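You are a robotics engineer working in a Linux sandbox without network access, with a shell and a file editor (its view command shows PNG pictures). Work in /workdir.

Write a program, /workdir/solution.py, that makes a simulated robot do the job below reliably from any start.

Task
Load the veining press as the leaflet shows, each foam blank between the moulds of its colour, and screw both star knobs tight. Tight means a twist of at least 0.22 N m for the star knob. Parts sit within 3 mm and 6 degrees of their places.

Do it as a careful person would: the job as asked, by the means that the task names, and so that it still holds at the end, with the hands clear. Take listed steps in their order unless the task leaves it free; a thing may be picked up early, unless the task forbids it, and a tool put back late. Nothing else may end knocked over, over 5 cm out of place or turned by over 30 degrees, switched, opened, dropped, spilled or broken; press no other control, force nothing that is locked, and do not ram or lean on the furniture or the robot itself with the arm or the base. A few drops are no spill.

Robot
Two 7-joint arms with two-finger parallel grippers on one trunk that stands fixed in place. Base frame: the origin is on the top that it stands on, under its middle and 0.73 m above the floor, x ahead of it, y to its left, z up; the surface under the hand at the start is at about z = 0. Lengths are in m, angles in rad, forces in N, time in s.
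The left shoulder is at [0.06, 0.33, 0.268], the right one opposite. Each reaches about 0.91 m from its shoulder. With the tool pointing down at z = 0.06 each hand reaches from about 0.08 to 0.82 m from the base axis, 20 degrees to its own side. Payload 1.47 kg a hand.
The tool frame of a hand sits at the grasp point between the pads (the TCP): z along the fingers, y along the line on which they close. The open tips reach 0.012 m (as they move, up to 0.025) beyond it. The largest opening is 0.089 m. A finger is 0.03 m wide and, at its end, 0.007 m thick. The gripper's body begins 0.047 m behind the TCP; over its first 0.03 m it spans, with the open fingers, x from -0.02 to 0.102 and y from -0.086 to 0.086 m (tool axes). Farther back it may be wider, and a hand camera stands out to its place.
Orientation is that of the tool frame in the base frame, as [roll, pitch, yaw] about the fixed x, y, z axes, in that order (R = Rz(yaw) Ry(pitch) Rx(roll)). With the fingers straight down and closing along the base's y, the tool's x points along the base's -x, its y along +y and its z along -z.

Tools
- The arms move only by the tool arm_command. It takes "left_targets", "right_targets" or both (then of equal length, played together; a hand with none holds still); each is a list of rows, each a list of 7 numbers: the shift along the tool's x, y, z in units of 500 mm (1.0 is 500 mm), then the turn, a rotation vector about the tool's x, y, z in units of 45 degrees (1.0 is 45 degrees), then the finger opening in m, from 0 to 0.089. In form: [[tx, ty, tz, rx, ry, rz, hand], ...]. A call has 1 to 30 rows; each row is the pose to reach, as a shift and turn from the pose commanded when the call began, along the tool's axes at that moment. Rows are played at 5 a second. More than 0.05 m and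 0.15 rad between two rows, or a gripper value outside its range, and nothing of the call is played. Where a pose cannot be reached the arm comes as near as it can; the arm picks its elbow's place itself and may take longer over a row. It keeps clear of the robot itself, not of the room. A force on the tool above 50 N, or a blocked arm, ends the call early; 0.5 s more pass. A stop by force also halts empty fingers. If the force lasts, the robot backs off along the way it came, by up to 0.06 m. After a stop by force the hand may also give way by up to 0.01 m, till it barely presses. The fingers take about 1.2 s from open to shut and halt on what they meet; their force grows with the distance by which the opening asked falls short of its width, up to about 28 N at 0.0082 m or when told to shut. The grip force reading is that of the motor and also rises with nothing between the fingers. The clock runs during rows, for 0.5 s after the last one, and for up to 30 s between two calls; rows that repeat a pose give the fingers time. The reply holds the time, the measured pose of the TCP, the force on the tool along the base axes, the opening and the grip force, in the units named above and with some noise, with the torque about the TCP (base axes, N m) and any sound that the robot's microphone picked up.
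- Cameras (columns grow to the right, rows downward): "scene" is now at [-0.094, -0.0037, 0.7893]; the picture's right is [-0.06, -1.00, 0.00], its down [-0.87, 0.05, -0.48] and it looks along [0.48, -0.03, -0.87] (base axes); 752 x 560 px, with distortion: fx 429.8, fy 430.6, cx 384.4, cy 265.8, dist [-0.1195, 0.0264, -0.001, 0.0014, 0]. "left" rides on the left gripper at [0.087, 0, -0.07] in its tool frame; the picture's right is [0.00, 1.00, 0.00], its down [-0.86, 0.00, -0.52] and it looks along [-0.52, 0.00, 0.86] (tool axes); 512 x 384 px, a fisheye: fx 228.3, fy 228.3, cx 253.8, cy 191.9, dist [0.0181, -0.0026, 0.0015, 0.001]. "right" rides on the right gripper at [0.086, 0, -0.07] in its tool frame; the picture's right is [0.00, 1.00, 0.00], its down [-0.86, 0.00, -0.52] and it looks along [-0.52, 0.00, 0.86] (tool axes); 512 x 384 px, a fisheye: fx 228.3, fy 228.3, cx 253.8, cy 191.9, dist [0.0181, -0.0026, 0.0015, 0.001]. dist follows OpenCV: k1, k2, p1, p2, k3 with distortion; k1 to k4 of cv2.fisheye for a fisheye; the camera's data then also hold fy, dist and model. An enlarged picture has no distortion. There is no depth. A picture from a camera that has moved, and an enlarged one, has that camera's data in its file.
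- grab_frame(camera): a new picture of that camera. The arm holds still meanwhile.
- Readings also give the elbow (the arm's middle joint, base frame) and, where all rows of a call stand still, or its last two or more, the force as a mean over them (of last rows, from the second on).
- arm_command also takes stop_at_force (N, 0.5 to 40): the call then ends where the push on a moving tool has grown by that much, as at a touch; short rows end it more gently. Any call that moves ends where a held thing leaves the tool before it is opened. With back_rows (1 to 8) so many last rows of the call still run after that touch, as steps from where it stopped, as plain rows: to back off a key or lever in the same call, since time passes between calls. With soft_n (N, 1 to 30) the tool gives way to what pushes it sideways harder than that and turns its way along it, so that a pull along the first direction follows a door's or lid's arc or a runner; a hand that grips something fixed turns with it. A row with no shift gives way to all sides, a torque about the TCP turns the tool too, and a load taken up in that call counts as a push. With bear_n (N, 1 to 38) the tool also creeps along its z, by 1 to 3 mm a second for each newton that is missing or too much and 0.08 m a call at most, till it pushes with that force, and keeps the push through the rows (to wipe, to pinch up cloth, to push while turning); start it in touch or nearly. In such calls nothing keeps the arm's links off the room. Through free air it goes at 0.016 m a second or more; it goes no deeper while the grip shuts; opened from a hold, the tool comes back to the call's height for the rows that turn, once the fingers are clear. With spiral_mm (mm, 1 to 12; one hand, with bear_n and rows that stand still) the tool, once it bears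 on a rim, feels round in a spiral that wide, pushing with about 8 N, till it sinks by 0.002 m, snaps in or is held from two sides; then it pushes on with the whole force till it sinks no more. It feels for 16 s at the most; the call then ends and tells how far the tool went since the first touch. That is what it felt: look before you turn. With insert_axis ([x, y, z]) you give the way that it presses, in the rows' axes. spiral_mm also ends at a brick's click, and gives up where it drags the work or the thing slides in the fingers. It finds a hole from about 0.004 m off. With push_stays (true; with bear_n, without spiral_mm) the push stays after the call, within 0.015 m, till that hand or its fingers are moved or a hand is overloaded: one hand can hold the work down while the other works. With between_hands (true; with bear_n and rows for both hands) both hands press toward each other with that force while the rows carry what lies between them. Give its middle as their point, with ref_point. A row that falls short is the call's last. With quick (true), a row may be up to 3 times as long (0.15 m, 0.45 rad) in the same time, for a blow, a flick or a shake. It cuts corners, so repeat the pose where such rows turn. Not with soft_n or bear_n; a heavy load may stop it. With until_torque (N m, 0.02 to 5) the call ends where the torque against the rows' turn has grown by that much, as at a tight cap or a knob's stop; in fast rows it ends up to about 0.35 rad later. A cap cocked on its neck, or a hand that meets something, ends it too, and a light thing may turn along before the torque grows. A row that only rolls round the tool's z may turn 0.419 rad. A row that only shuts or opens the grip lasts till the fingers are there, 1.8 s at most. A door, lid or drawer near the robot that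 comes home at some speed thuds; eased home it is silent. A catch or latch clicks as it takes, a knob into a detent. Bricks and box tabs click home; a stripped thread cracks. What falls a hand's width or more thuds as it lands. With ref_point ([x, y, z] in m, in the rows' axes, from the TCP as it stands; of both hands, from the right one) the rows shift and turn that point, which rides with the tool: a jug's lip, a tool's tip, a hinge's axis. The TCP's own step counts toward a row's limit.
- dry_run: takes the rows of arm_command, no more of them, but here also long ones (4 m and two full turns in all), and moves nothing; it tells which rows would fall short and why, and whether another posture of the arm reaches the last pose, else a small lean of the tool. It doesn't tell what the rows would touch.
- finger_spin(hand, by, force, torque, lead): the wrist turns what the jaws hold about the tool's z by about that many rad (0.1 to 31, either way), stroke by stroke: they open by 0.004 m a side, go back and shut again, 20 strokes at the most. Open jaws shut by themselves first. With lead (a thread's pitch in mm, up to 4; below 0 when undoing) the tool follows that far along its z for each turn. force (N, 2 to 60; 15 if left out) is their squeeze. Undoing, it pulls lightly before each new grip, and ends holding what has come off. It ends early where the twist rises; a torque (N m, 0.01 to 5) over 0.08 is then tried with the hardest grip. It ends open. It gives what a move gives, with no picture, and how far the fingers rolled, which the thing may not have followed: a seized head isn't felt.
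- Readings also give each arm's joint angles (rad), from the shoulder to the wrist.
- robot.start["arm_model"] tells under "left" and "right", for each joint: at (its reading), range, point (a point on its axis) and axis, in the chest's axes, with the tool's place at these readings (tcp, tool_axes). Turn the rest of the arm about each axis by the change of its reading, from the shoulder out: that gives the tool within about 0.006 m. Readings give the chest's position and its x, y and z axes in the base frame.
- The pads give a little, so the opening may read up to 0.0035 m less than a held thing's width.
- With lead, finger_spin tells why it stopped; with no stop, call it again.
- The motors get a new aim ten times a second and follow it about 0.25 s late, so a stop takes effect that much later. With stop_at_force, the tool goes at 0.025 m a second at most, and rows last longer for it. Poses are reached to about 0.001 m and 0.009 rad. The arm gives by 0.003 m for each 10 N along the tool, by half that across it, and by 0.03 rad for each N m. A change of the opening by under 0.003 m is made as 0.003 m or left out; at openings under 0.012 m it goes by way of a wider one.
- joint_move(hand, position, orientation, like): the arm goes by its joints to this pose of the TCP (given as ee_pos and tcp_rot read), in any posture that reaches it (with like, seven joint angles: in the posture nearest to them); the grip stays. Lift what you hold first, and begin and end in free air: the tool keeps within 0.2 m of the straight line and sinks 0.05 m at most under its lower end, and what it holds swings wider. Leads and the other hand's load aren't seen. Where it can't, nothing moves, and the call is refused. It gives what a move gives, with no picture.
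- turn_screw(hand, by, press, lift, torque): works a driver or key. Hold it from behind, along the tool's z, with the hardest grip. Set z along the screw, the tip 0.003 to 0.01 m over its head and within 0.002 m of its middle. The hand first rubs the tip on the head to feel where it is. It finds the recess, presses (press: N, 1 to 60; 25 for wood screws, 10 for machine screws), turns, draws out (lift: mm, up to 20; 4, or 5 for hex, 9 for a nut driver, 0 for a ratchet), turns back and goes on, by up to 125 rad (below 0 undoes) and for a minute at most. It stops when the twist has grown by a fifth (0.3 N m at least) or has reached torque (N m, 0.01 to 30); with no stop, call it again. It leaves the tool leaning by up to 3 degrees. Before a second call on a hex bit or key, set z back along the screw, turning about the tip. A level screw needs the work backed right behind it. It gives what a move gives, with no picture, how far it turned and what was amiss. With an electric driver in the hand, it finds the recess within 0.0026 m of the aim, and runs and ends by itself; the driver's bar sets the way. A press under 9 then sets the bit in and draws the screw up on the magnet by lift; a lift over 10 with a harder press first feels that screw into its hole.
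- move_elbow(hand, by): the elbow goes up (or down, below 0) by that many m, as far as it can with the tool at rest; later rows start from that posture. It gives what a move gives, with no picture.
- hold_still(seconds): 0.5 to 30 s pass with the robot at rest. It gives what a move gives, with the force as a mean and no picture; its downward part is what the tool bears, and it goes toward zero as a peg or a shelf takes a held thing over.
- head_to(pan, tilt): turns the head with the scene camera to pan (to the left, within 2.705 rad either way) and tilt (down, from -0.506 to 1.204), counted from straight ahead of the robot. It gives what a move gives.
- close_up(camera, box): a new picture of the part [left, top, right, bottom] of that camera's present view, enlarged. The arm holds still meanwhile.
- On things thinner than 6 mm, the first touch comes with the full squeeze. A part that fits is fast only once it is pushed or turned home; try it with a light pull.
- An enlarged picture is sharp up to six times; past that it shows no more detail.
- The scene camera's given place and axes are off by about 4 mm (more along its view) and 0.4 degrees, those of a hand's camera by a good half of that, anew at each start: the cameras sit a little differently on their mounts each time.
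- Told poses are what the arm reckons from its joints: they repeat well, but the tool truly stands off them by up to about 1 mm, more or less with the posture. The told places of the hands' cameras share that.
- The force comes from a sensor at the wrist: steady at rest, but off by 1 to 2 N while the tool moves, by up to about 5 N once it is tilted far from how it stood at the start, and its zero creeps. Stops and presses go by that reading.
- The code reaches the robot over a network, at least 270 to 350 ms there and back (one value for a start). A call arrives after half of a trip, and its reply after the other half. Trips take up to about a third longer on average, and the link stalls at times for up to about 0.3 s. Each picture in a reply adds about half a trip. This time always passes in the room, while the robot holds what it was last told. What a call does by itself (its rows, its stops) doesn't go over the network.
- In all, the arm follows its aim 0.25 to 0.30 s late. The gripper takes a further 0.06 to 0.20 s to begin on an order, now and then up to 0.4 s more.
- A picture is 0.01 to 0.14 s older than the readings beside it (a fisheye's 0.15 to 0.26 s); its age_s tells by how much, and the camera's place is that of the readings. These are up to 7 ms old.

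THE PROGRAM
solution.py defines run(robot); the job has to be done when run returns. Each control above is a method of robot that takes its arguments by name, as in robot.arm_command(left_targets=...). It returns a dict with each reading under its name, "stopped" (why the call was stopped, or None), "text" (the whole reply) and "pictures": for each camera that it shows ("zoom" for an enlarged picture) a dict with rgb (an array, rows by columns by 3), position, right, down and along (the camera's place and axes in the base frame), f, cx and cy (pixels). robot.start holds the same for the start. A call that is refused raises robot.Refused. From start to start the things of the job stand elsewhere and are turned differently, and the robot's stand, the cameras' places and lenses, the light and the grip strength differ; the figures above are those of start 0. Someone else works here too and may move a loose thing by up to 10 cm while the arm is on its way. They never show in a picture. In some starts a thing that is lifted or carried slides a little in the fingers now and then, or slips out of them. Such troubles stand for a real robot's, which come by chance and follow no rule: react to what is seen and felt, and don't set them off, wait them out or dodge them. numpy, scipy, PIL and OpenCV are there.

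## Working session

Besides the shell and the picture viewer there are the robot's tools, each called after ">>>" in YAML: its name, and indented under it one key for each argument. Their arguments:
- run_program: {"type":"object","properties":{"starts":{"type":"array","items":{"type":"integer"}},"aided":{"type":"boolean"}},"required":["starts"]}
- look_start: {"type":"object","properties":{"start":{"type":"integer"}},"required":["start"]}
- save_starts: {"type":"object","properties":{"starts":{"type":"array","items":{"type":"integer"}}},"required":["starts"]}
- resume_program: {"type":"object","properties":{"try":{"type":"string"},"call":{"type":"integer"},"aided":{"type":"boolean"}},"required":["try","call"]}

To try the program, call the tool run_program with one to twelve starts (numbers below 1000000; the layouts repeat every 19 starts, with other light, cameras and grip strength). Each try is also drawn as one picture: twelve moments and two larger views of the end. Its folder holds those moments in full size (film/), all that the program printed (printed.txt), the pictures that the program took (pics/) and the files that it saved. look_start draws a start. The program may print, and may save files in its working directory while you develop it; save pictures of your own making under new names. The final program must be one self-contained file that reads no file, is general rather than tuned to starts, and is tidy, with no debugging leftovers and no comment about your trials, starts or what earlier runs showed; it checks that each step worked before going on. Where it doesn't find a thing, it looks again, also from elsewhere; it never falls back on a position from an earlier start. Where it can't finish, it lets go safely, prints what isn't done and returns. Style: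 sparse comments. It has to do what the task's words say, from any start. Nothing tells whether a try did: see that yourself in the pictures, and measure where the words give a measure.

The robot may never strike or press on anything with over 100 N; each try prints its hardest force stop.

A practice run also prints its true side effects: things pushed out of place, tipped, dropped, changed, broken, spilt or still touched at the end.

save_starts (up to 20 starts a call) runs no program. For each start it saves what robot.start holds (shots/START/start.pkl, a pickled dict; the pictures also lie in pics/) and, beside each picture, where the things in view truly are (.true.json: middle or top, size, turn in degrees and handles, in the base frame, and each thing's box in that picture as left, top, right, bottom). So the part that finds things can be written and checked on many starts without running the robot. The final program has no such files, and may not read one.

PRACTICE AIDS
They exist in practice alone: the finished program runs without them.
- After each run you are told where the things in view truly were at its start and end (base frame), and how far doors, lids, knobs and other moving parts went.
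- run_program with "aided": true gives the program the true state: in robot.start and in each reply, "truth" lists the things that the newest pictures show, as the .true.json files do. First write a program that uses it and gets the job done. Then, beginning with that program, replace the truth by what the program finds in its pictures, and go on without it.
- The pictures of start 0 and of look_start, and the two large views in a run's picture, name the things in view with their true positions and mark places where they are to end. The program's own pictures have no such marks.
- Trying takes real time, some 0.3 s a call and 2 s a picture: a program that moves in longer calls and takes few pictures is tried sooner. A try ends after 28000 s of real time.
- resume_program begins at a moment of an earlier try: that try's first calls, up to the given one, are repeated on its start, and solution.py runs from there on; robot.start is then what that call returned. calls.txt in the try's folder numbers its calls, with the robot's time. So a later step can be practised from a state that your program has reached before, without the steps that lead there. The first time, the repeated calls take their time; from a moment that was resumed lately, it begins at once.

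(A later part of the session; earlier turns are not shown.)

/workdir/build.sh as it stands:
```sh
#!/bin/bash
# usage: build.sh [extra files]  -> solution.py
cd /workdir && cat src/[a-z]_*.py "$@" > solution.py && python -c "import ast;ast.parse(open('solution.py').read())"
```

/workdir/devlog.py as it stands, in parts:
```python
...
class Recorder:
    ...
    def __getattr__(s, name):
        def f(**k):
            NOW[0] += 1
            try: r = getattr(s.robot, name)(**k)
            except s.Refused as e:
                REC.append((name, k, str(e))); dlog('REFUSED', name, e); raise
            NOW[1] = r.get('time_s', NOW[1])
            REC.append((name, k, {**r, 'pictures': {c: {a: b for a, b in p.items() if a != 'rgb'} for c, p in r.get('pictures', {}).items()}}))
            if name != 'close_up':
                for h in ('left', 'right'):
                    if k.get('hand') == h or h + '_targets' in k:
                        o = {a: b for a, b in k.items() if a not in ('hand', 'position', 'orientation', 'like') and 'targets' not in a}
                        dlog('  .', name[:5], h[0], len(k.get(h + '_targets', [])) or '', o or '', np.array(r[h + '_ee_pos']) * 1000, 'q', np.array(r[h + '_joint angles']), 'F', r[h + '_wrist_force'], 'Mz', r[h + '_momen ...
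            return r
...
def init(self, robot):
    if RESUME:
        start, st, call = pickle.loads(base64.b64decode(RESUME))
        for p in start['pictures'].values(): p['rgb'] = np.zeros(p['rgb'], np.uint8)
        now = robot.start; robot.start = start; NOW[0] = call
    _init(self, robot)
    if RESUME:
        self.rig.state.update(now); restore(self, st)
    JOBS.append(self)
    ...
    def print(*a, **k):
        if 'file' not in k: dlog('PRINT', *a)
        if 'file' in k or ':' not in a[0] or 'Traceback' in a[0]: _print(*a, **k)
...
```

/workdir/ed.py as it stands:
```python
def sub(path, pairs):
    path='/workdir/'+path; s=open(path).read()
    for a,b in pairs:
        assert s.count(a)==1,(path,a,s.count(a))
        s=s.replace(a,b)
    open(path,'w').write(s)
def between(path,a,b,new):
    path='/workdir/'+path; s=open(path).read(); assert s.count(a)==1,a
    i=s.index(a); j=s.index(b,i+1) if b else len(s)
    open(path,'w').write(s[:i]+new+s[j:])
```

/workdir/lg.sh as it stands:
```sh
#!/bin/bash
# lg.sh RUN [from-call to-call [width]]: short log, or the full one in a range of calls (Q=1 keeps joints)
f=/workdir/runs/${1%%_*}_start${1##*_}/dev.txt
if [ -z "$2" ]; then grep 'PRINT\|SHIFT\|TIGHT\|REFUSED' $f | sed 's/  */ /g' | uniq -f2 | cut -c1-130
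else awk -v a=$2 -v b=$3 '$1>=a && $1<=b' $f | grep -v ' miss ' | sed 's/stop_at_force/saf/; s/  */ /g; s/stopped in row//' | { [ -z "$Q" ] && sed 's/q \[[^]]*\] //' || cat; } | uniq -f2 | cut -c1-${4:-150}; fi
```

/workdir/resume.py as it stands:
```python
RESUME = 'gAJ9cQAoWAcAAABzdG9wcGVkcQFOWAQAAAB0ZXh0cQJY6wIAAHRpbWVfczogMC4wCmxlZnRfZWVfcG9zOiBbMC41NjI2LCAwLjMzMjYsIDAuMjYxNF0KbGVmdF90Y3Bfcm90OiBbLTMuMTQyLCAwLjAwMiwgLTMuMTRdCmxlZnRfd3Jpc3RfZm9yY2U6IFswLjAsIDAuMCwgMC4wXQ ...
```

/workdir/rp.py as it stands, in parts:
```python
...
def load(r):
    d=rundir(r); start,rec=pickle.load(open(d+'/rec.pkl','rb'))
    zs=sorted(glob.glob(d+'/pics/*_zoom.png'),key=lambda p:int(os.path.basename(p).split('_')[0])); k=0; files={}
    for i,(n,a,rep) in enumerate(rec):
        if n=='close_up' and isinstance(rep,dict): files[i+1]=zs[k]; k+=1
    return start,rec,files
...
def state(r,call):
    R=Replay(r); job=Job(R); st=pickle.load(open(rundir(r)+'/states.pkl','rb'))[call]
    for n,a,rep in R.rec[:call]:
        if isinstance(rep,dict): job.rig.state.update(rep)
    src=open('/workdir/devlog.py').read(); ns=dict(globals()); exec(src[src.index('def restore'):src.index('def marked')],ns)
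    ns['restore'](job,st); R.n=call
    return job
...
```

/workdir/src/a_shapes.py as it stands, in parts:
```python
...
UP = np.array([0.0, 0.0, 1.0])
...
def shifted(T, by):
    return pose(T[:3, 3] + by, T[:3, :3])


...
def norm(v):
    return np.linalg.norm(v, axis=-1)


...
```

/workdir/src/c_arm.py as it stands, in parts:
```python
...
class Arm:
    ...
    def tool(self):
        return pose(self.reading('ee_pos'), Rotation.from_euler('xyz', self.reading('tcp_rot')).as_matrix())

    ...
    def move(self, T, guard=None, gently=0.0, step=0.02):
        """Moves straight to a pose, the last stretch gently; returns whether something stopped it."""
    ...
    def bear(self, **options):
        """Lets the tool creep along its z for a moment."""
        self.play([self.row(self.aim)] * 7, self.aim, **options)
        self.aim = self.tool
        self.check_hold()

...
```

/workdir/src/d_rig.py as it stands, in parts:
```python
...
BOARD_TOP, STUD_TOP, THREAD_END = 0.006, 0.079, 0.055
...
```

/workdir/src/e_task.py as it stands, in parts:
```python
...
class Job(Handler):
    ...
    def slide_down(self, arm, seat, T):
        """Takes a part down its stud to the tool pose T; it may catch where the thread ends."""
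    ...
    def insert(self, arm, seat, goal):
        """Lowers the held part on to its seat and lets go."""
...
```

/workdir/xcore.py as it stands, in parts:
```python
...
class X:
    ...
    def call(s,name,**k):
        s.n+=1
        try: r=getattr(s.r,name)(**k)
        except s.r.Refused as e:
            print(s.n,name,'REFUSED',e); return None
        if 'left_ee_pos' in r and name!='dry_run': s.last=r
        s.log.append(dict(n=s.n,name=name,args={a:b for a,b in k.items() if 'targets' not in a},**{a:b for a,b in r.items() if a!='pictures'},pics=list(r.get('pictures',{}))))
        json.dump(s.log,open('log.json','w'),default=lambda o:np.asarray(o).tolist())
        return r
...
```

```bash
cd /workdir && ./lg.sh 021_44 330 400 200
```

```text
 339 674.4 . arm_c l 7 {'saf': 5} [336.2 5.5 101.2] F [0.2, -0.8, 0.6] Mz 0.0 w 0.0167 27.8  1 (left hand): the force on the tool changed by as much as was asked; the commanded pose now li
 340 676.7 . arm_c l 7 {'bear_n': 5, 'soft_n': 1} [336.1 5.4 101.2] F [1.1, -0.6, 3.5] Mz 0.0 w 0.0167 28.1 
 341 678.0 . arm_c l 7 {'saf': 5} [335.8 5.7 101.2] F [0.1, -2.3, 0.7] Mz -0.01 w 0.0167 27.6  1 (left hand): the force on the tool changed by as much as was asked; the commanded pose now li
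 342 690.6 . arm_c l 7 {'bear_n': 8, 'spiral_mm': 1.5} [335.4 5.4 57.3] F [0.2, -0.5, 1.1] Mz 0.0 w 0.0167 28.0  7 (left hand): it sank and bears again, or is held from two sides; the commanded pose i
 343 691.8 . arm_c l 1 {'saf': 5} [335.5 5.2 57.3] F [0.1, -0.6, 0.6] Mz -0.01 w 0.0167 27.9 
 344 693.1 . arm_c l 1 [335.5 5.2 57.2] F [0.2, -0.5, 0.4] Mz 0.0 w 0.0239 0.1 
 345 695.1 . arm_c l 5 [335.1 4.9 137.3] F [0.2, -0.6, 0.0] Mz -0.01 w 0.0239 0.1 
 347 695.1 base [332.3 98.92 6.2 ] r[0. 0. 1.15]
 347 695.1 SEAT sleeve [0.26 0.12 0.42] r[-0.25 14.84 22.06]
```

```bash
cd /workdir && python - <<'E'
from ed import *
between('src/e_task.py','    def slide_down(','    def insert(','''    def slide_down(self, arm, seat, T):
        """Takes a part down its stud to the tool pose T; it may catch where the thread ends."""
        end = T[2, 3] - (0.004 if seat.name == 'knob' else 0.001)
        arm.move(shifted(T, (end - T[2, 3]) * UP), guard=5, gently=0.006)
        if seat.T[2, 3] < THREAD_END and arm.tool[2, 3] > end + 0.008:
            arm.bear(bear_n=8, spiral_mm=1.5)
            arm.move(shifted(arm.aim, min(0.0, end - arm.aim[2, 3]) * UP), guard=5, gently=0.006)

''')
E
cat > mkresume.py <<'E'
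"""mkresume.py TRY:STATECALL[:CALL] ... ; the state is picked by the robot's time at the resumed call"""
import sys,pickle,base64,glob
out={}
for arg in sys.argv[1:]:
    r,*cs=arg.split(':'); d='runs/'+r.replace('_','_start'); call=int(cs[-1])
    start,rec=pickle.load(open(d+'/rec.pkl','rb')); st=pickle.load(open(d+'/states.pkl','rb'))[int(cs[0])]
    start=dict(start); start['pictures']={c:{**p,'rgb':getattr(p['rgb'],'shape',p['rgb'])} for c,p in start['pictures'].items()}
    done=[x[2] for x in rec[:call] if isinstance(x[2],dict)]; key=next(x['left_ee_pos']+x['right_ee_pos'] for x in done[::-1] if 'left_ee_pos' in x)
    out[tuple(key)]=base64.b64encode(pickle.dumps((start,st,call),2)).decode(); print(r,'resume at call',len(done))
open('resume.py','w').write('RESUME = '+repr(out)+'\n')
E
python - <<'E'
from ed import *
sub('devlog.py',[("pickle.loads(base64.b64decode(RESUME))","pickle.loads(base64.b64decode(RESUME[min(RESUME, key=lambda k: norm(np.array(k) - np.append(robot.start['left_ee_pos'], robot.start['right_ee_pos'])))]))")])
E
python mkresume.py 019_52:255 019_44:348 019_50:148 019_46:100 019_40:195; ./build.sh devlog.py resume.py
```

```text
019_52 resume at call 255
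019_44 resume at call 346
019_50 resume at call 148
019_46 resume at call 100
019_40 resume at call 195
```

>>> resume_program:
  try: "019_start46"
  call: 100

```text
start 46: the program ran to its end; ended at 859 s after 341 calls; force stops 0; side effects: none; picture: runs/022_start46/film.png
truly, at the start (base frame, m): lower leaf mould middle [0.239, 0.455, 0.015], turned -90.0 degrees; leaf blank middle [0.239, 0.29, 0.017], turned -90.0 degrees; upper leaf mould middle [0.239, 0.37, 0.016], turned -90.0 degrees; stop sleeve middle [0.202, 0.067, 0.022], turned 48.0 degrees; thick washer middle [0.239, -0.155, 0.017], turned -90.0 degrees; lower petal mould middle [0.339, 0.455, 0.015], turned -90.0 degrees; petal blank middle [0.341, 0.287, 0.017], turned -93.0 degrees; upper petal mould middle [0.339, 0.37, 0.016], turned -90.0 degrees; stop sleeve middle [0.459, -0.182, 0.022], turned -84.0 degrees; thick washer middle [0.339, -0.155, 0.017], turned -90.0 degrees; press bar middle [0.383, 0.209, 0.023], turned -84.0 degrees; star knob middle [0.239, -0.257, 0.016], turned -139.0 degrees; star knob middle [0.339, -0.24, 0.016], turned -90.0 degrees; press leaflet middle [0.6, 0.104, 0.133], turned -91.0 degrees; press project board middle [0.324, 0.1, 0.009], turned -90.0 degrees; press base middle [0.284, 0.1, 0.046], turned -90.0 degrees
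truly, at the end (base frame, m): lower leaf mould middle [0.283, 0.138, 0.027], turned -90.0 degrees; leaf blank middle [0.283, 0.138, 0.03], turned -89.0 degrees; upper leaf mould middle [0.283, 0.138, 0.041], turned -90.0 degrees; stop sleeve middle [0.281, 0.005, 0.034], turned -145.0 degrees; thick washer middle [0.282, 0.006, 0.065], turned 95.0 degrees; lower petal mould middle [0.283, 0.064, 0.027], turned -90.0 degrees; petal blank middle [0.284, 0.063, 0.03], turned -90.0 degrees; upper petal mould middle [0.283, 0.064, 0.041], turned -90.0 degrees; stop sleeve middle [0.282, 0.195, 0.034], turned 37.0 degrees; thick washer middle [0.283, 0.195, 0.065], turned 53.0 degrees; press bar middle [0.282, 0.1, 0.056], turned -90.0 degrees; star knob middle [0.282, 0.005, 0.077], turned 7.0 degrees; star knob middle [0.282, 0.195, 0.077], turned -178.0 degrees
The press is loaded and both knobs are tight.
calls 441 time 858.8 cpu 24
```

>>> resume_program:
  try: "019_start52"
  call: 255

```text
start 52: the program ran to its end; ended at 987 s after 219 calls; force stops 0; side effects: none; picture: runs/023_start52/film.png
truly, at the start (base frame, m): lower leaf mould middle [0.289, 0.405, 0.015], turned -90.0 degrees; leaf blank middle [0.289, 0.24, 0.017], turned -90.0 degrees; upper leaf mould middle [0.289, 0.32, 0.016], turned -90.0 degrees; stop sleeve middle [0.362, -0.161, 0.022], turned 145.0 degrees; thick washer middle [0.289, -0.205, 0.017], turned -90.0 degrees; lower petal mould middle [0.389, 0.405, 0.015], turned -90.0 degrees; petal blank middle [0.389, 0.24, 0.017], turned -90.0 degrees; upper petal mould middle [0.389, 0.32, 0.016], turned -90.0 degrees; stop sleeve middle [0.509, -0.207, 0.022], turned -109.0 degrees; thick washer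 middle [0.389, -0.205, 0.017], turned -90.0 degrees; press bar middle [0.448, 0.039, 0.021], turned 85.0 degrees; star knob middle [0.289, -0.29, 0.016], turned -90.0 degrees; star knob middle [0.389, -0.29, 0.016], turned -90.0 degrees; press project board middle [0.374, 0.05, 0.009], turned -90.0 degrees; press base middle [0.334, 0.05, 0.046], turned -90.0 degrees; press leaflet middle [0.646, 0.033, 0.133], turned -89.0 degrees
truly, at the end (base frame, m): lower leaf mould middle [0.331, 0.088, 0.027], turned -90.0 degrees; leaf blank middle [0.331, 0.089, 0.03], turned -89.0 degrees; upper leaf mould middle [0.331, 0.088, 0.04], turned -90.0 degrees; stop sleeve middle [0.331, 0.147, 0.034], turned -135.0 degrees; thick washer middle [0.332, -0.044, 0.065], turned -173.0 degrees; lower petal mould middle [0.332, 0.014, 0.027], turned -90.0 degrees; petal blank middle [0.332, 0.015, 0.03], turned -91.0 degrees; upper petal mould middle [0.332, 0.014, 0.041], turned -90.0 degrees; stop sleeve middle [0.332, -0.045, 0.034], turned 90.0 degrees; thick washer middle [0.331, 0.146, 0.065], turned -162.0 degrees; press bar middle [0.331, 0.052, 0.056], turned -90.0 degrees; star knob middle [0.332, -0.044, 0.077], turned -120.0 degrees; star knob middle [0.331, 0.146, 0.077], turned -53.0 degrees
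The press is loaded and both knobs are tight.
calls 474 time 986.4 cpu 24
```

>>> resume_program:
  try: "019_start50"
  call: 148

```text
start 50: the program ran to its end; ended at 951 s after 301 calls; force stops 0; side effects: none; picture: runs/024_start50/film.png
truly, at the start (base frame, m): lower leaf mould middle [0.225, 0.407, 0.015], turned 110.0 degrees; leaf blank middle [0.239, 0.24, 0.017], turned -90.0 degrees; upper leaf mould middle [0.239, 0.32, 0.016], turned -90.0 degrees; stop sleeve middle [0.236, -0.367, 0.016], turned -73.0 degrees; thick washer middle [0.239, -0.205, 0.017], turned -90.0 degrees; lower petal mould middle [0.339, 0.405, 0.015], turned -90.0 degrees; petal blank middle [0.339, 0.24, 0.017], turned -90.0 degrees; upper petal mould middle [0.339, 0.32, 0.016], turned -90.0 degrees; stop sleeve middle [0.189, -0.193, 0.022], turned 98.0 degrees; thick washer middle [0.339, -0.205, 0.017], turned -90.0 degrees; press bar middle [0.426, 0.366, 0.012], turned -92.0 degrees; star knob middle [0.224, -0.295, 0.016], turned 154.0 degrees; star knob middle [0.348, -0.278, 0.016], turned -139.0 degrees; press leaflet middle [0.589, 0.05, 0.133], turned -90.0 degrees; press base middle [0.284, 0.05, 0.046], turned -90.0 degrees; press project board middle [0.324, 0.05, 0.009], turned -90.0 degrees
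truly, at the end (base frame, m): lower leaf mould middle [0.286, 0.089, 0.027], turned -91.0 degrees; leaf blank middle [0.286, 0.09, 0.03], turned -91.0 degrees; upper leaf mould middle [0.287, 0.09, 0.04], turned -90.0 degrees; stop sleeve middle [0.283, -0.043, 0.034], turned -68.0 degrees; thick washer middle [0.284, -0.042, 0.065], turned -83.0 degrees; lower petal mould middle [0.285, 0.016, 0.027], turned -90.0 degrees; petal blank middle [0.286, 0.015, 0.03], turned -89.0 degrees; upper petal mould middle [0.285, 0.016, 0.04], turned -90.0 degrees; stop sleeve middle [0.286, 0.148, 0.034], turned 116.0 degrees; thick washer middle [0.286, 0.147, 0.065], turned -141.0 degrees; press bar middle [0.285, 0.052, 0.056], turned 89.0 degrees; star knob middle [0.284, -0.042, 0.077], turned -176.0 degrees; star knob middle [0.286, 0.148, 0.077], turned 125.0 degrees
The press is loaded and both knobs are tight.
calls 449 time 950.7 cpu 69
```

>>> resume_program:
  try: "019_start44"
  call: 346

```text
start 44: the program ran to its end; ended at 1201 s after 230 calls; force stops 0; side effects: none; picture: runs/025_start44/film.png
truly, at the start (base frame, m): lower leaf mould middle [0.289, 0.455, 0.015], turned -90.0 degrees; leaf blank middle [0.289, 0.29, 0.017], turned -90.0 degrees; upper leaf mould middle [0.294, 0.379, 0.016], turned -23.0 degrees; stop sleeve middle [0.353, -0.13, 0.022], turned 79.0 degrees; thick washer middle [0.289, -0.155, 0.017], turned -90.0 degrees; lower petal mould middle [0.408, 0.447, 0.015], turned 17.0 degrees; petal blank middle [0.389, 0.29, 0.017], turned -90.0 degrees; upper petal mould middle [0.389, 0.37, 0.016], turned -90.0 degrees; stop sleeve middle [0.23, 0.206, 0.022], turned -150.0 degrees; thick washer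 middle [0.389, -0.155, 0.017], turned -90.0 degrees; press bar middle [0.223, 0.009, 0.012], turned -84.0 degrees; star knob middle [0.289, -0.24, 0.016], turned -90.0 degrees; star knob middle [0.389, -0.24, 0.016], turned -90.0 degrees; press leaflet middle [0.639, 0.1, 0.133], turned -90.0 degrees; press base middle [0.334, 0.1, 0.046], turned -90.0 degrees; press project board middle [0.374, 0.1, 0.009], turned -90.0 degrees
truly, at the end (base frame, m): lower leaf mould middle [0.333, 0.136, 0.027], turned -90.0 degrees; upper leaf mould middle [0.333, 0.136, 0.04], turned -90.0 degrees; stop sleeve middle [0.332, 0.004, 0.034], turned -38.0 degrees; thick washer middle [0.333, 0.195, 0.065], turned -3.0 degrees; lower petal mould middle [0.333, 0.063, 0.027], turned -90.0 degrees; upper petal mould middle [0.333, 0.062, 0.041], turned -90.0 degrees; stop sleeve middle [0.333, 0.195, 0.034], turned 55.0 degrees; thick washer middle [0.332, 0.005, 0.065], turned 51.0 degrees; press bar middle [0.333, 0.101, 0.056], turned 90.0 degrees; star knob middle [0.332, 0.005, 0.077], turned -119.0 degrees; star knob middle [0.333, 0.195, 0.077], turned 126.0 degrees
The press is loaded and both knobs are tight.
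calls 578 time 1201.1 cpu 20
```

```bash
cd /workdir && export OMP_NUM_THREADS=1 OPENBLAS_NUM_THREADS=1; timeout 500 python fuzz.py 2 0-11 | cut -c1-260; ./build.sh devlog.py
```

```text
2 OK llmR lpmL lbL12 pbL ulmL60 upmL60 sR15 sL15 bR wR wL kR kR15 room 12 12s ['upper leaf mould[217. 197.]u0', 'bar[ 417. -280.]u1', 'upper petal mould[360. 239.]u0'] upper petal mould: there is no clear way x1
6 OK llmL lpmL lbR pbL ulmL upmL sR sR bR wR wR kR kR45 kL60 room 13 8s ['washer[ 471. -124.]u-1', 'bar[144. -49.]u-1', 'knob[ 338. -241.]u-1'] bar: there is no clear way x1
12 of 12
```

>>> run_program:
  starts: [57,58,59,60,61,62,63,64,65,66,67,68]

```text
start 57: the program ran to its end; ended at 865 s after 444 calls; force stops 0; side effects: none; picture: runs/026_start57/film.png
truly, at the start (base frame, m): lower leaf mould middle [0.301, 0.334, 0.015], turned 72.0 degrees; leaf blank middle [0.289, 0.19, 0.017], turned -90.0 degrees; upper leaf mould middle [0.284, 0.252, 0.016], turned -69.0 degrees; stop sleeve middle [0.231, 0.102, 0.022], turned -166.0 degrees; thick washer middle [0.289, -0.255, 0.017], turned -90.0 degrees; lower petal mould middle [0.389, 0.355, 0.015], turned -90.0 degrees; petal blank middle [0.389, 0.19, 0.017], turned -90.0 degrees; upper petal mould middle [0.389, 0.27, 0.016], turned -90.0 degrees; stop sleeve middle [0.196, 0.034, 0.016], turned 8.0 degrees; thick washer middle [0.389, -0.255, 0.017], turned -90.0 degrees; press bar middle [0.482, -0.086, 0.021], turned -91.0 degrees; star knob middle [0.272, -0.322, 0.016], turned 60.0 degrees; star knob middle [0.381, -0.332, 0.016], turned 61.0 degrees; press base middle [0.334, 0.0, 0.046], turned -90.0 degrees; press project board middle [0.374, 0.0, 0.009], turned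 -90.0 degrees; press leaflet middle [0.644, -0.055, 0.133], turned -90.0 degrees
truly, at the end (base frame, m): lower leaf mould middle [0.335, 0.036, 0.027], turned -90.0 degrees; leaf blank middle [0.336, 0.035, 0.03], turned -90.0 degrees; upper leaf mould middle [0.335, 0.035, 0.041], turned -90.0 degrees; stop sleeve middle [0.335, 0.094, 0.034], turned -111.0 degrees; thick washer middle [0.335, -0.096, 0.065], turned -172.0 degrees; lower petal mould middle [0.335, -0.039, 0.027], turned -90.0 degrees; petal blank middle [0.335, -0.038, 0.03], turned -90.0 degrees; upper petal mould middle [0.335, -0.04, 0.041], turned -90.0 degrees; stop sleeve middle [0.335, -0.096, 0.034], turned -135.0 degrees; thick washer middle [0.335, 0.093, 0.065], turned -38.0 degrees; press bar middle [0.335, -0.001, 0.056], turned -90.0 degrees; star knob middle [0.335, -0.096, 0.077], turned 61.0 degrees; star knob middle [0.335, 0.094, 0.077], turned 123.0 degrees
The press is loaded and both knobs are tight.
calls 444 time 865.1 cpu 56

start 58: the program ran to its end; ended at 822 s after 405 calls; force stops 0; side effects: none; picture: runs/026_start58/film.png
truly, at the start (base frame, m): lower leaf mould middle [0.289, 0.355, 0.015], turned -90.0 degrees; leaf blank middle [0.289, 0.19, 0.017], turned -90.0 degrees; upper leaf mould middle [0.275, 0.281, 0.016], turned -13.0 degrees; stop sleeve middle [0.248, -0.288, 0.022], turned -133.0 degrees; thick washer middle [0.289, -0.255, 0.017], turned -90.0 degrees; lower petal mould middle [0.389, 0.355, 0.015], turned -90.0 degrees; petal blank middle [0.389, 0.19, 0.017], turned -90.0 degrees; upper petal mould middle [0.389, 0.27, 0.016], turned -90.0 degrees; stop sleeve middle [0.472, -0.138, 0.022], turned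 176.0 degrees; thick washer middle [0.389, -0.255, 0.017], turned -90.0 degrees; press bar middle [0.479, 0.0, 0.022], turned -90.0 degrees; star knob middle [0.289, -0.34, 0.016], turned -90.0 degrees; star knob middle [0.389, -0.34, 0.016], turned -90.0 degrees; press base middle [0.334, 0.0, 0.046], turned -90.0 degrees; press project board middle [0.374, 0.0, 0.009], turned -90.0 degrees; press leaflet middle [0.639, 0.0, 0.133], turned -90.0 degrees
truly, at the end (base frame, m): lower leaf mould middle [0.335, 0.036, 0.027], turned -90.0 degrees; leaf blank middle [0.335, 0.036, 0.03], turned -91.0 degrees; upper leaf mould middle [0.336, 0.036, 0.04], turned -90.0 degrees; stop sleeve middle [0.334, -0.096, 0.034], turned -159.0 degrees; thick washer middle [0.334, -0.095, 0.065], turned -160.0 degrees; lower petal mould middle [0.334, -0.037, 0.027], turned -90.0 degrees; petal blank middle [0.335, -0.038, 0.03], turned -90.0 degrees; upper petal mould middle [0.335, -0.038, 0.041], turned -91.0 degrees; stop sleeve middle [0.335, 0.095, 0.034], turned -13.0 degrees; thick washer middle [0.335, 0.095, 0.065], turned -159.0 degrees; press bar middle [0.334, 0.0, 0.056], turned 90.0 degrees; star knob middle [0.334, -0.095, 0.077], turned -173.0 degrees; star knob middle [0.335, 0.095, 0.077], turned -55.0 degrees
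The press is loaded and both knobs are tight.
calls 405 time 821.5 cpu 43

start 59: the program ran to its end; ended at 852 s after 418 calls; force stops 0; side effects: none; picture: runs/026_start59/film.png
truly, at the start (base frame, m): lower leaf mould middle [0.246, 0.319, 0.015], turned -104.0 degrees; leaf blank middle [0.239, 0.14, 0.017], turned -90.0 degrees; upper leaf mould middle [0.239, 0.22, 0.016], turned -90.0 degrees; stop sleeve middle [0.211, -0.467, 0.016], turned 100.0 degrees; thick washer middle [0.239, -0.305, 0.017], turned -90.0 degrees; lower petal mould middle [0.349, 0.314, 0.015], turned -132.0 degrees; petal blank middle [0.339, 0.14, 0.017], turned -90.0 degrees; upper petal mould middle [0.339, 0.22, 0.016], turned -90.0 degrees; stop sleeve middle [0.185, -0.341, 0.022], turned -150.0 degrees; thick washer middle [0.339, -0.305, 0.017], turned -90.0 degrees; press bar middle [0.413, -0.229, 0.017], turned -104.0 degrees; star knob middle [0.239, -0.39, 0.016], turned -90.0 degrees; star knob middle [0.332, -0.397, 0.016], turned 169.0 degrees; press leaflet middle [0.592, -0.089, 0.133], turned -90.0 degrees; press project board middle [0.324, -0.05, 0.009], turned -90.0 degrees; press base middle [0.284, -0.05, 0.046], turned -90.0 degrees
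truly, at the end (base frame, m): lower leaf mould middle [0.286, -0.013, 0.027], turned -91.0 degrees; leaf blank middle [0.286, -0.012, 0.03], turned -91.0 degrees; upper leaf mould middle [0.287, -0.012, 0.04], turned -91.0 degrees; stop sleeve middle [0.287, 0.044, 0.034], turned 172.0 degrees; thick washer middle [0.284, -0.146, 0.065], turned -54.0 degrees; lower petal mould middle [0.285, -0.088, 0.027], turned -91.0 degrees; petal blank middle [0.285, -0.087, 0.03], turned -91.0 degrees; upper petal mould middle [0.284, -0.088, 0.04], turned -91.0 degrees; stop sleeve middle [0.284, -0.145, 0.034], turned 153.0 degrees; thick washer middle [0.286, 0.044, 0.065], turned -24.0 degrees; press bar middle [0.285, -0.05, 0.056], turned 89.0 degrees; star knob middle [0.284, -0.145, 0.077], turned 4.0 degrees; star knob middle [0.286, 0.045, 0.077], turned 124.0 degrees
The press is loaded and both knobs are tight.
calls 418 time 851.4 cpu 50

start 60: the program ran to its end; ended at 837 s after 414 calls; force stops 0; side effects: none; picture: runs/026_start60/film.png
truly, at the start (base frame, m): lower leaf mould middle [0.289, 0.255, 0.015], turned -90.0 degrees; leaf blank middle [0.289, 0.09, 0.017], turned -90.0 degrees; upper leaf mould middle [0.289, 0.17, 0.016], turned -90.0 degrees; stop sleeve middle [0.488, -0.292, 0.022], turned 18.0 degrees; thick washer middle [0.289, -0.355, 0.017], turned -90.0 degrees; lower petal mould middle [0.379, 0.268, 0.015], turned 14.0 degrees; petal blank middle [0.389, 0.09, 0.017], turned -90.0 degrees; upper petal mould middle [0.371, 0.151, 0.016], turned -4.0 degrees; stop sleeve middle [0.485, -0.414, 0.022], turned -170.0 degrees; thick washer middle [0.389, -0.355, 0.017], turned -90.0 degrees; press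 bar middle [0.459, -0.022, 0.022], turned -91.0 degrees; star knob middle [0.289, -0.44, 0.016], turned -90.0 degrees; star knob middle [0.389, -0.44, 0.016], turned -90.0 degrees; press base middle [0.334, -0.1, 0.046], turned -90.0 degrees; press project board middle [0.374, -0.1, 0.009], turned -90.0 degrees; press leaflet middle [0.639, -0.1, 0.133], turned -90.0 degrees
truly, at the end (base frame, m): lower leaf mould middle [0.333, -0.064, 0.027], turned -90.0 degrees; leaf blank middle [0.333, -0.064, 0.03], turned -90.0 degrees; upper leaf mould middle [0.333, -0.064, 0.041], turned -90.0 degrees; stop sleeve middle [0.333, -0.195, 0.034], turned -82.0 degrees; thick washer middle [0.333, -0.195, 0.065], turned 68.0 degrees; lower petal mould middle [0.334, -0.137, 0.027], turned -90.0 degrees; petal blank middle [0.335, -0.137, 0.03], turned -90.0 degrees; upper petal mould middle [0.333, -0.137, 0.04], turned -90.0 degrees; stop sleeve middle [0.333, -0.005, 0.034], turned -82.0 degrees; thick washer middle [0.333, -0.006, 0.065], turned 22.0 degrees; press bar middle [0.334, -0.101, 0.056], turned 90.0 degrees; star knob middle [0.334, -0.195, 0.077], turned 122.0 degrees; star knob middle [0.333, -0.005, 0.077], turned 61.0 degrees
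The press is loaded and both knobs are tight.
calls 414 time 836.4 cpu 44

start 61: the program ran to its end; ended at 850 s after 422 calls; force stops 0; side effects: none; picture: runs/026_start61/film.png
truly, at the start (base frame, m): lower leaf mould middle [0.224, 0.458, 0.015], turned 149.0 degrees; leaf blank middle [0.239, 0.29, 0.017], turned -90.0 degrees; upper leaf mould middle [0.239, 0.37, 0.016], turned -90.0 degrees; stop sleeve middle [0.368, 0.013, 0.022], turned 103.0 degrees; thick washer middle [0.239, -0.155, 0.017], turned -90.0 degrees; lower petal mould middle [0.339, 0.455, 0.015], turned -90.0 degrees; petal blank middle [0.339, 0.29, 0.017], turned -90.0 degrees; upper petal mould middle [0.353, 0.37, 0.016], turned 130.0 degrees; stop sleeve middle [0.208, -0.196, 0.022], turned -169.0 degrees; thick washer middle [0.339, -0.155, 0.017], turned -90.0 degrees; press bar middle [0.429, 0.1, 0.022], turned -90.0 degrees; star knob middle [0.239, -0.24, 0.016], turned -90.0 degrees; star knob middle [0.356, -0.241, 0.016], turned -19.0 degrees; press leaflet middle [0.589, 0.1, 0.133], turned -90.0 degrees; press base middle [0.284, 0.1, 0.046], turned -90.0 degrees; press project board middle [0.324, 0.1, 0.009], turned -90.0 degrees
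truly, at the end (base frame, m): lower leaf mould middle [0.283, 0.136, 0.027], turned -90.0 degrees; leaf blank middle [0.282, 0.137, 0.03], turned -90.0 degrees; upper leaf mould middle [0.284, 0.136, 0.04], turned -90.0 degrees; stop sleeve middle [0.283, 0.195, 0.034], turned -149.0 degrees; thick washer middle [0.281, 0.005, 0.065], turned 97.0 degrees; lower petal mould middle [0.282, 0.062, 0.027], turned -90.0 degrees; petal blank middle [0.283, 0.062, 0.03], turned -92.0 degrees; upper petal mould middle [0.283, 0.062, 0.041], turned -90.0 degrees; stop sleeve middle [0.281, 0.004, 0.034], turned 10.0 degrees; thick washer middle [0.283, 0.194, 0.065], turned -6.0 degrees; press bar middle [0.282, 0.101, 0.056], turned 89.0 degrees; star knob middle [0.282, 0.005, 0.077], turned 62.0 degrees; star knob middle [0.283, 0.195, 0.077], turned 114.0 degrees
The press is loaded and both knobs are tight.
calls 422 time 850.1 cpu 45

start 62: the program ran to its end; ended at 501 s after 280 calls; force stops 0; side effects: none; picture: runs/026_start62/film.png
truly, at the start (base frame, m): lower leaf mould middle [0.239, 0.405, 0.015], turned -90.0 degrees; leaf blank middle [0.239, 0.24, 0.017], turned -90.0 degrees; upper leaf mould middle [0.239, 0.32, 0.016], turned -90.0 degrees; stop sleeve middle [0.389, -0.262, 0.022], turned -160.0 degrees; thick washer middle [0.239, -0.205, 0.017], turned -90.0 degrees; lower petal mould middle [0.339, 0.405, 0.015], turned -90.0 degrees; petal blank middle [0.339, 0.24, 0.017], turned -90.0 degrees; upper petal mould middle [0.355, 0.322, 0.016], turned 134.0 degrees; stop sleeve middle [0.197, -0.037, 0.022], turned -162.0 degrees; thick washer middle [0.339, -0.205, 0.017], turned -90.0 degrees; press bar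 middle [0.418, 0.013, 0.022], turned 81.0 degrees; star knob middle [0.239, -0.29, 0.016], turned -90.0 degrees; star knob middle [0.339, -0.29, 0.016], turned -90.0 degrees; press leaflet middle [0.596, 0.033, 0.133], turned -89.0 degrees; press base middle [0.284, 0.05, 0.046], turned -90.0 degrees; press project board middle [0.324, 0.05, 0.009], turned -90.0 degrees
truly, at the end (base frame, m): lower leaf mould middle [0.285, 0.087, 0.027], turned -90.0 degrees; leaf blank middle [0.284, 0.089, 0.036], turned -89.0 degrees; upper leaf mould middle [0.239, 0.32, 0.016], turned -90.0 degrees; stop sleeve middle [0.389, -0.262, 0.022], turned -160.0 degrees; thick washer middle [0.239, -0.205, 0.017], turned -90.0 degrees; lower petal mould middle [0.284, 0.013, 0.027], turned -90.0 degrees; petal blank middle [0.339, 0.24, 0.017], turned -90.0 degrees; upper petal mould middle [0.355, 0.322, 0.016], turned 134.0 degrees; stop sleeve middle [0.197, -0.037, 0.022], turned -162.0 degrees; thick washer middle [0.339, -0.205, 0.017], turned -90.0 degrees; press bar middle [0.418, 0.013, 0.022], turned 81.0 degrees; star knob middle [0.239, -0.29, 0.016], turned -90.0 degrees; star knob middle [0.339, -0.29, 0.016], turned -90.0 degrees
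Gave up placing the leaf blank
calls 280 time 500.8 cpu 39

start 63: the program ran to its end; ended at 801 s after 417 calls; force stops 0; side effects: none; picture: runs/026_start63/film.png
truly, at the start (base frame, m): lower leaf mould middle [0.289, 0.455, 0.015], turned -90.0 degrees; leaf blank middle [0.289, 0.29, 0.017], turned -90.0 degrees; upper leaf mould middle [0.294, 0.379, 0.016], turned -23.0 degrees; stop sleeve middle [0.353, -0.13, 0.022], turned 79.0 degrees; thick washer middle [0.289, -0.155, 0.017], turned -90.0 degrees; lower petal mould middle [0.408, 0.447, 0.015], turned 17.0 degrees; petal blank middle [0.389, 0.29, 0.017], turned -90.0 degrees; upper petal mould middle [0.389, 0.37, 0.016], turned -90.0 degrees; stop sleeve middle [0.23, 0.206, 0.022], turned -150.0 degrees; thick washer middle [0.389, -0.155, 0.017], turned -90.0 degrees; press bar middle [0.223, 0.009, 0.012], turned -84.0 degrees; star knob middle [0.289, -0.24, 0.016], turned -90.0 degrees; star knob middle [0.389, -0.24, 0.016], turned -90.0 degrees; press base middle [0.334, 0.1, 0.046], turned -90.0 degrees; press project board middle [0.374, 0.1, 0.009], turned -90.0 degrees; press leaflet middle [0.639, 0.1, 0.133], turned -90.0 degrees
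truly, at the end (base frame, m): lower leaf mould middle [0.335, 0.137, 0.027], turned -90.0 degrees; leaf blank middle [0.336, 0.137, 0.03], turned -90.0 degrees; upper leaf mould middle [0.336, 0.136, 0.04], turned -90.0 degrees; stop sleeve middle [0.335, 0.195, 0.034], turned -96.0 degrees; thick washer middle [0.335, 0.005, 0.065], turned -98.0 degrees; lower petal mould middle [0.335, 0.063, 0.027], turned -90.0 degrees; petal blank middle [0.334, 0.062, 0.03], turned -90.0 degrees; upper petal mould middle [0.335, 0.063, 0.041], turned -90.0 degrees; stop sleeve middle [0.334, 0.006, 0.034], turned 83.0 degrees; thick washer middle [0.335, 0.196, 0.065], turned -38.0 degrees; press bar middle [0.335, 0.101, 0.056], turned -90.0 degrees; star knob middle [0.335, 0.005, 0.077], turned -175.0 degrees; star knob middle [0.335, 0.195, 0.077], turned -58.0 degrees
The press is loaded and both knobs are tight.
calls 417 time 800.4 cpu 47

start 64: the program ran to its end; ended at 862 s after 429 calls; force stops 0; side effects: none; picture: runs/026_start64/film.png
truly, at the start (base frame, m): lower leaf mould middle [0.289, 0.355, 0.015], turned -90.0 degrees; leaf blank middle [0.289, 0.19, 0.017], turned -90.0 degrees; upper leaf mould middle [0.271, 0.265, 0.016], turned 167.0 degrees; stop sleeve middle [0.256, -0.413, 0.016], turned 107.0 degrees; thick washer middle [0.289, -0.255, 0.017], turned -90.0 degrees; lower petal mould middle [0.389, 0.355, 0.015], turned -90.0 degrees; petal blank middle [0.389, 0.19, 0.017], turned -90.0 degrees; upper petal mould middle [0.403, 0.267, 0.016], turned -63.0 degrees; stop sleeve middle [0.438, -0.148, 0.022], turned 172.0 degrees; thick washer middle [0.389, -0.255, 0.017], turned -90.0 degrees; press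 bar middle [0.479, 0.0, 0.022], turned -90.0 degrees; star knob middle [0.289, -0.34, 0.016], turned -90.0 degrees; star knob middle [0.389, -0.34, 0.016], turned -90.0 degrees; press leaflet middle [0.639, 0.0, 0.133], turned -90.0 degrees; press project board middle [0.374, 0.0, 0.009], turned -90.0 degrees; press base middle [0.334, 0.0, 0.046], turned -90.0 degrees
truly, at the end (base frame, m): lower leaf mould middle [0.333, 0.038, 0.027], turned -91.0 degrees; leaf blank middle [0.333, 0.039, 0.03], turned -90.0 degrees; upper leaf mould middle [0.334, 0.038, 0.04], turned -91.0 degrees; stop sleeve middle [0.331, -0.093, 0.034], turned -156.0 degrees; thick washer middle [0.33, -0.093, 0.065], turned 107.0 degrees; lower petal mould middle [0.332, -0.036, 0.027], turned -91.0 degrees; petal blank middle [0.332, -0.035, 0.03], turned -91.0 degrees; upper petal mould middle [0.332, -0.037, 0.04], turned -91.0 degrees; stop sleeve middle [0.334, 0.097, 0.034], turned -157.0 degrees; thick washer middle [0.334, 0.097, 0.065], turned -85.0 degrees; press bar middle [0.332, 0.002, 0.056], turned -91.0 degrees; star knob middle [0.33, -0.093, 0.077], turned -178.0 degrees; star knob middle [0.334, 0.097, 0.077], turned 5.0 degrees
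The press is loaded and both knobs are tight.
calls 429 time 861.7 cpu 46

start 65: the program ran to its end; ended at 576 s after 303 calls; force stops 0; side effects: none; picture: runs/026_start65/film.png
truly, at the start (base frame, m): lower leaf mould middle [0.239, 0.455, 0.015], turned -90.0 degrees; leaf blank middle [0.239, 0.29, 0.017], turned -90.0 degrees; upper leaf mould middle [0.239, 0.37, 0.016], turned -90.0 degrees; stop sleeve middle [0.202, 0.067, 0.022], turned 49.0 degrees; thick washer middle [0.239, -0.155, 0.017], turned -90.0 degrees; lower petal mould middle [0.339, 0.455, 0.015], turned -90.0 degrees; petal blank middle [0.341, 0.287, 0.017], turned -92.0 degrees; upper petal mould middle [0.339, 0.37, 0.016], turned -90.0 degrees; stop sleeve middle [0.459, -0.182, 0.022], turned -84.0 degrees; thick washer middle [0.339, -0.155, 0.017], turned -90.0 degrees; press bar middle [0.383, 0.209, 0.023], turned -84.0 degrees; star knob middle [0.239, -0.257, 0.016], turned -139.0 degrees; star knob middle [0.339, -0.24, 0.016], turned -90.0 degrees; press leaflet middle [0.6, 0.104, 0.133], turned -91.0 degrees; press base middle [0.284, 0.1, 0.046], turned -90.0 degrees; press project board middle [0.324, 0.1, 0.009], turned -90.0 degrees
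truly, at the end (base frame, m): lower leaf mould middle [0.284, 0.137, 0.027], turned -90.0 degrees; leaf blank middle [0.284, 0.138, 0.03], turned -90.0 degrees; upper leaf mould middle [0.239, 0.37, 0.016], turned -90.0 degrees; stop sleeve middle [0.202, 0.067, 0.022], turned 49.0 degrees; thick washer middle [0.239, -0.155, 0.017], turned -90.0 degrees; lower petal mould middle [0.285, 0.063, 0.027], turned -90.0 degrees; petal blank middle [0.296, 0.105, 0.033], turned -119.0 degrees; upper petal mould middle [0.339, 0.37, 0.016], turned -90.0 degrees; stop sleeve middle [0.459, -0.182, 0.022], turned -84.0 degrees; thick washer middle [0.339, -0.155, 0.017], turned -90.0 degrees; press bar middle [0.391, 0.211, 0.018], turned -94.0 degrees; star knob middle [0.239, -0.257, 0.016], turned -139.0 degrees; star knob middle [0.339, -0.24, 0.016], turned -90.0 degrees
Gave up placing the petal blank
calls 303 time 576.1 cpu 42

start 66: the program ran to its end; ended at 885 s after 447 calls; force stops 0; side effects: none; picture: runs/026_start66/film.png
truly, at the start (base frame, m): lower leaf mould middle [0.282, 0.295, 0.015], turned 87.0 degrees; leaf blank middle [0.289, 0.14, 0.017], turned -90.0 degrees; upper leaf mould middle [0.289, 0.22, 0.016], turned -90.0 degrees; stop sleeve middle [0.242, -0.283, 0.022], turned -126.0 degrees; thick washer middle [0.289, -0.305, 0.017], turned -90.0 degrees; lower petal mould middle [0.389, 0.305, 0.015], turned -90.0 degrees; petal blank middle [0.389, 0.14, 0.017], turned -90.0 degrees; upper petal mould middle [0.389, 0.22, 0.016], turned -90.0 degrees; stop sleeve middle [0.35, -0.229, 0.022], turned 33.0 degrees; thick washer middle [0.389, -0.305, 0.017], turned -90.0 degrees; press bar middle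 [0.467, -0.255, 0.012], turned -88.0 degrees; star knob middle [0.289, -0.39, 0.016], turned -90.0 degrees; star knob middle [0.376, -0.373, 0.016], turned -169.0 degrees; press base middle [0.334, -0.05, 0.046], turned -90.0 degrees; press project board middle [0.374, -0.05, 0.009], turned -90.0 degrees; press leaflet middle [0.639, -0.05, 0.133], turned -90.0 degrees
truly, at the end (base frame, m): lower leaf mould middle [0.334, -0.011, 0.027], turned -91.0 degrees; leaf blank middle [0.335, -0.01, 0.03], turned -90.0 degrees; upper leaf mould middle [0.335, -0.012, 0.04], turned -91.0 degrees; stop sleeve middle [0.331, -0.143, 0.034], turned 111.0 degrees; thick washer middle [0.332, -0.143, 0.065], turned 81.0 degrees; lower petal mould middle [0.332, -0.086, 0.027], turned -91.0 degrees; petal blank middle [0.332, -0.086, 0.03], turned -91.0 degrees; upper petal mould middle [0.332, -0.086, 0.041], turned -91.0 degrees; stop sleeve middle [0.335, 0.047, 0.034], turned -140.0 degrees; thick washer middle [0.335, 0.047, 0.065], turned 23.0 degrees; press bar middle [0.333, -0.049, 0.056], turned 89.0 degrees; star knob middle [0.332, -0.143, 0.077], turned 120.0 degrees; star knob middle [0.334, 0.047, 0.077], turned -114.0 degrees
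The press is loaded and both knobs are tight.
calls 447 time 884.5 cpu 47

start 67: the program ran to its end; ended at 477 s after 229 calls; force stops 0; side effects: none; picture: runs/026_start67/film.png
truly, at the start (base frame, m): lower leaf mould middle [0.289, 0.455, 0.015], turned -90.0 degrees; leaf blank middle [0.289, 0.29, 0.017], turned -90.0 degrees; upper leaf mould middle [0.289, 0.37, 0.016], turned -90.0 degrees; stop sleeve middle [0.217, 0.17, 0.022], turned 55.0 degrees; thick washer middle [0.289, -0.155, 0.017], turned -90.0 degrees; lower petal mould middle [0.394, 0.472, 0.015], turned -134.0 degrees; petal blank middle [0.389, 0.29, 0.017], turned -90.0 degrees; upper petal mould middle [0.389, 0.37, 0.016], turned -90.0 degrees; stop sleeve middle [0.517, -0.173, 0.022], turned -6.0 degrees; thick washer middle [0.389, -0.155, 0.017], turned -90.0 degrees; press bar middle [0.436, 0.015, 0.018], turned 95.0 degrees; star knob middle [0.289, -0.24, 0.016], turned -90.0 degrees; star knob middle [0.389, -0.24, 0.016], turned -90.0 degrees; press leaflet middle [0.653, 0.104, 0.133], turned -90.0 degrees; press project board middle [0.374, 0.1, 0.009], turned -90.0 degrees; press base middle [0.334, 0.1, 0.046], turned -90.0 degrees
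truly, at the end (base frame, m): lower leaf mould middle [0.334, 0.137, 0.027], turned -90.0 degrees; leaf blank middle [0.319, 0.28, 0.012], turned -79.0 degrees; upper leaf mould middle [0.508, 0.531, 0.01], turned 60.0 degrees; stop sleeve middle [0.217, 0.17, 0.022], turned 55.0 degrees; thick washer middle [0.289, -0.155, 0.017], turned -90.0 degrees; lower petal mould middle [0.334, 0.063, 0.027], turned -90.0 degrees; petal blank middle [0.389, 0.53, 0.001], turned -180.0 degrees; upper petal mould middle [0.409, 0.391, 0.016], turned 90.0 degrees; stop sleeve middle [0.517, -0.173, 0.022], turned -6.0 degrees; thick washer middle [0.389, -0.155, 0.017], turned -90.0 degrees; press bar middle [0.436, 0.015, 0.018], turned 95.0 degrees; star knob middle [0.289, -0.24, 0.016], turned -90.0 degrees; star knob middle [0.389, -0.24, 0.016], turned -90.0 degrees
Gave up placing the leaf blank
calls 229 time 476.9 cpu 50

start 68: the program ran to its end; ended at 830 s after 439 calls; force stops 0; side effects: none; picture: runs/026_start68/film.png
truly, at the start (base frame, m): lower leaf mould middle [0.289, 0.355, 0.015], turned -90.0 degrees; leaf blank middle [0.289, 0.19, 0.017], turned -90.0 degrees; upper leaf mould middle [0.289, 0.27, 0.016], turned -90.0 degrees; stop sleeve middle [0.342, -0.33, 0.022], turned 4.0 degrees; thick washer middle [0.289, -0.255, 0.017], turned -90.0 degrees; lower petal mould middle [0.385, 0.345, 0.015], turned 27.0 degrees; petal blank middle [0.389, 0.19, 0.017], turned -90.0 degrees; upper petal mould middle [0.389, 0.27, 0.016], turned -90.0 degrees; stop sleeve middle [0.363, 0.139, 0.022], turned 0.0 degrees; thick washer middle [0.389, -0.255, 0.017], turned -90.0 degrees; press bar middle [0.452, -0.094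, 0.021], turned 82.0 degrees; star knob middle [0.288, -0.329, 0.016], turned -27.0 degrees; star knob middle [0.389, -0.34, 0.016], turned -90.0 degrees; press leaflet middle [0.642, -0.001, 0.133], turned -90.0 degrees; press project board middle [0.374, 0.0, 0.009], turned -90.0 degrees; press base middle [0.334, 0.0, 0.046], turned -90.0 degrees
truly, at the end (base frame, m): lower leaf mould middle [0.334, 0.038, 0.027], turned -91.0 degrees; leaf blank middle [0.335, 0.039, 0.03], turned -92.0 degrees; upper leaf mould middle [0.334, 0.039, 0.041], turned -91.0 degrees; stop sleeve middle [0.335, 0.096, 0.034], turned 93.0 degrees; thick washer middle [0.331, -0.093, 0.065], turned 157.0 degrees; lower petal mould middle [0.333, -0.035, 0.027], turned -91.0 degrees; petal blank middle [0.333, -0.036, 0.03], turned -92.0 degrees; upper petal mould middle [0.333, -0.035, 0.041], turned -91.0 degrees; stop sleeve middle [0.331, -0.094, 0.034], turned -150.0 degrees; thick washer middle [0.335, 0.096, 0.065], turned -130.0 degrees; press bar middle [0.333, 0.002, 0.056], turned -91.0 degrees; star knob middle [0.332, -0.093, 0.077], turned -122.0 degrees; star knob middle [0.335, 0.097, 0.077], turned -68.0 degrees
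The press is loaded and both knobs are tight.
calls 439 time 830.3 cpu 49
```

```bash
cd /workdir && for s in 57 58 59 60 61 63 64 66 68; do ./lg.sh 026_$s | grep -v 'TIGHT\|loaded' | cut -c1-100 | sed "s/^/$s/"; done; for s in 62 65 67; do echo $s; ./lg.sh 026_$s | cut -c1-100 | head -14; done
```

```text
57 34 74.7 PRINT placing the lower leaf mould: the fingers met something over the lower leaf mould
57 38 78.0 PRINT placing the lower leaf mould: the lower leaf mould is not where it was
57 238 407.4 PRINT placing the bar: the bar does not sit right
60 253 456.3 PRINT placing the washer: the fingers missed the washer
61 30 69.5 PRINT placing the lower leaf mould: there is no clear way
61 259 461.8 PRINT placing the washer: the fingers missed the washer
63 36 81.3 PRINT placing the lower leaf mould: the fingers met something over the lower leaf mould
63 40 84.6 PRINT placing the lower leaf mould: the lower leaf mould is not where it was
64 193 317.7 PRINT placing the sleeve: the fingers missed the sleeve
64 197 322.5 PRINT placing the sleeve: the sleeve is not where it was
66 29 69.4 PRINT placing the lower leaf mould: there is no clear way
66 245 434.3 PRINT placing the washer: the fingers missed the washer
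68 65 120.7 PRINT placing the lower petal mould: the lower petal mould slipped out
68 228 374.0 PRINT placing the bar: the fingers met something over the bar
68 231 377.5 PRINT placing the bar: the bar is not where it was
62
 87 163.7 PRINT placing the leaf blank: the leaf blank slipped out
 104 195.0 PRINT placing the leaf blank: the fingers missed the leaf blank
 278 495.3 PRINT Gave up placing the leaf blank
 280 500.8 PRINT Not done: placing the leaf blank, placing the petal blank, placing the upper leaf m
65
 106 193.5 SHIFT petal blank False
 106 193.5 SHIFT bar False
 119 233.2 SHIFT drag petal blank True
 130 258.6 PRINT placing the petal blank: the petal blank slipped out
 142 282.6 PRINT placing the petal blank: the fingers missed the petal blank
 301 571.0 PRINT Gave up placing the petal blank
 303 576.1 PRINT Not done: placing the petal blank, placing the upper leaf mould, placing the upper 
67
 75 139.0 SHIFT leaf blank False
 87 174.3 SHIFT drag leaf blank True
 95 186.9 PRINT placing the leaf blank: the leaf blank cannot be taken as planned
 105 208.6 PRINT placing the leaf blank: the fingers missed the leaf blank
 111 219.5 PRINT placing the leaf blank: the leaf blank cannot be taken as planned
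 123 251.8 SHIFT drag leaf blank True
 130 263.0 PRINT placing the leaf blank: the leaf blank cannot be taken as planned
 145 296.6 SHIFT petal blank True
 149 302.0 PRINT placing the leaf blank: the leaf blank cannot be taken as planned
 163 333.5 SHIFT upper leaf mould True
 167 341.8 PRINT placing the leaf blank: the leaf blank cannot be taken as planned
 181 374.3 SHIFT upper petal mould True
 186 384.4 PRINT placing the leaf blank: the leaf blank cannot be taken as planned
 197 411.1 SHIFT drag leaf blank True
```

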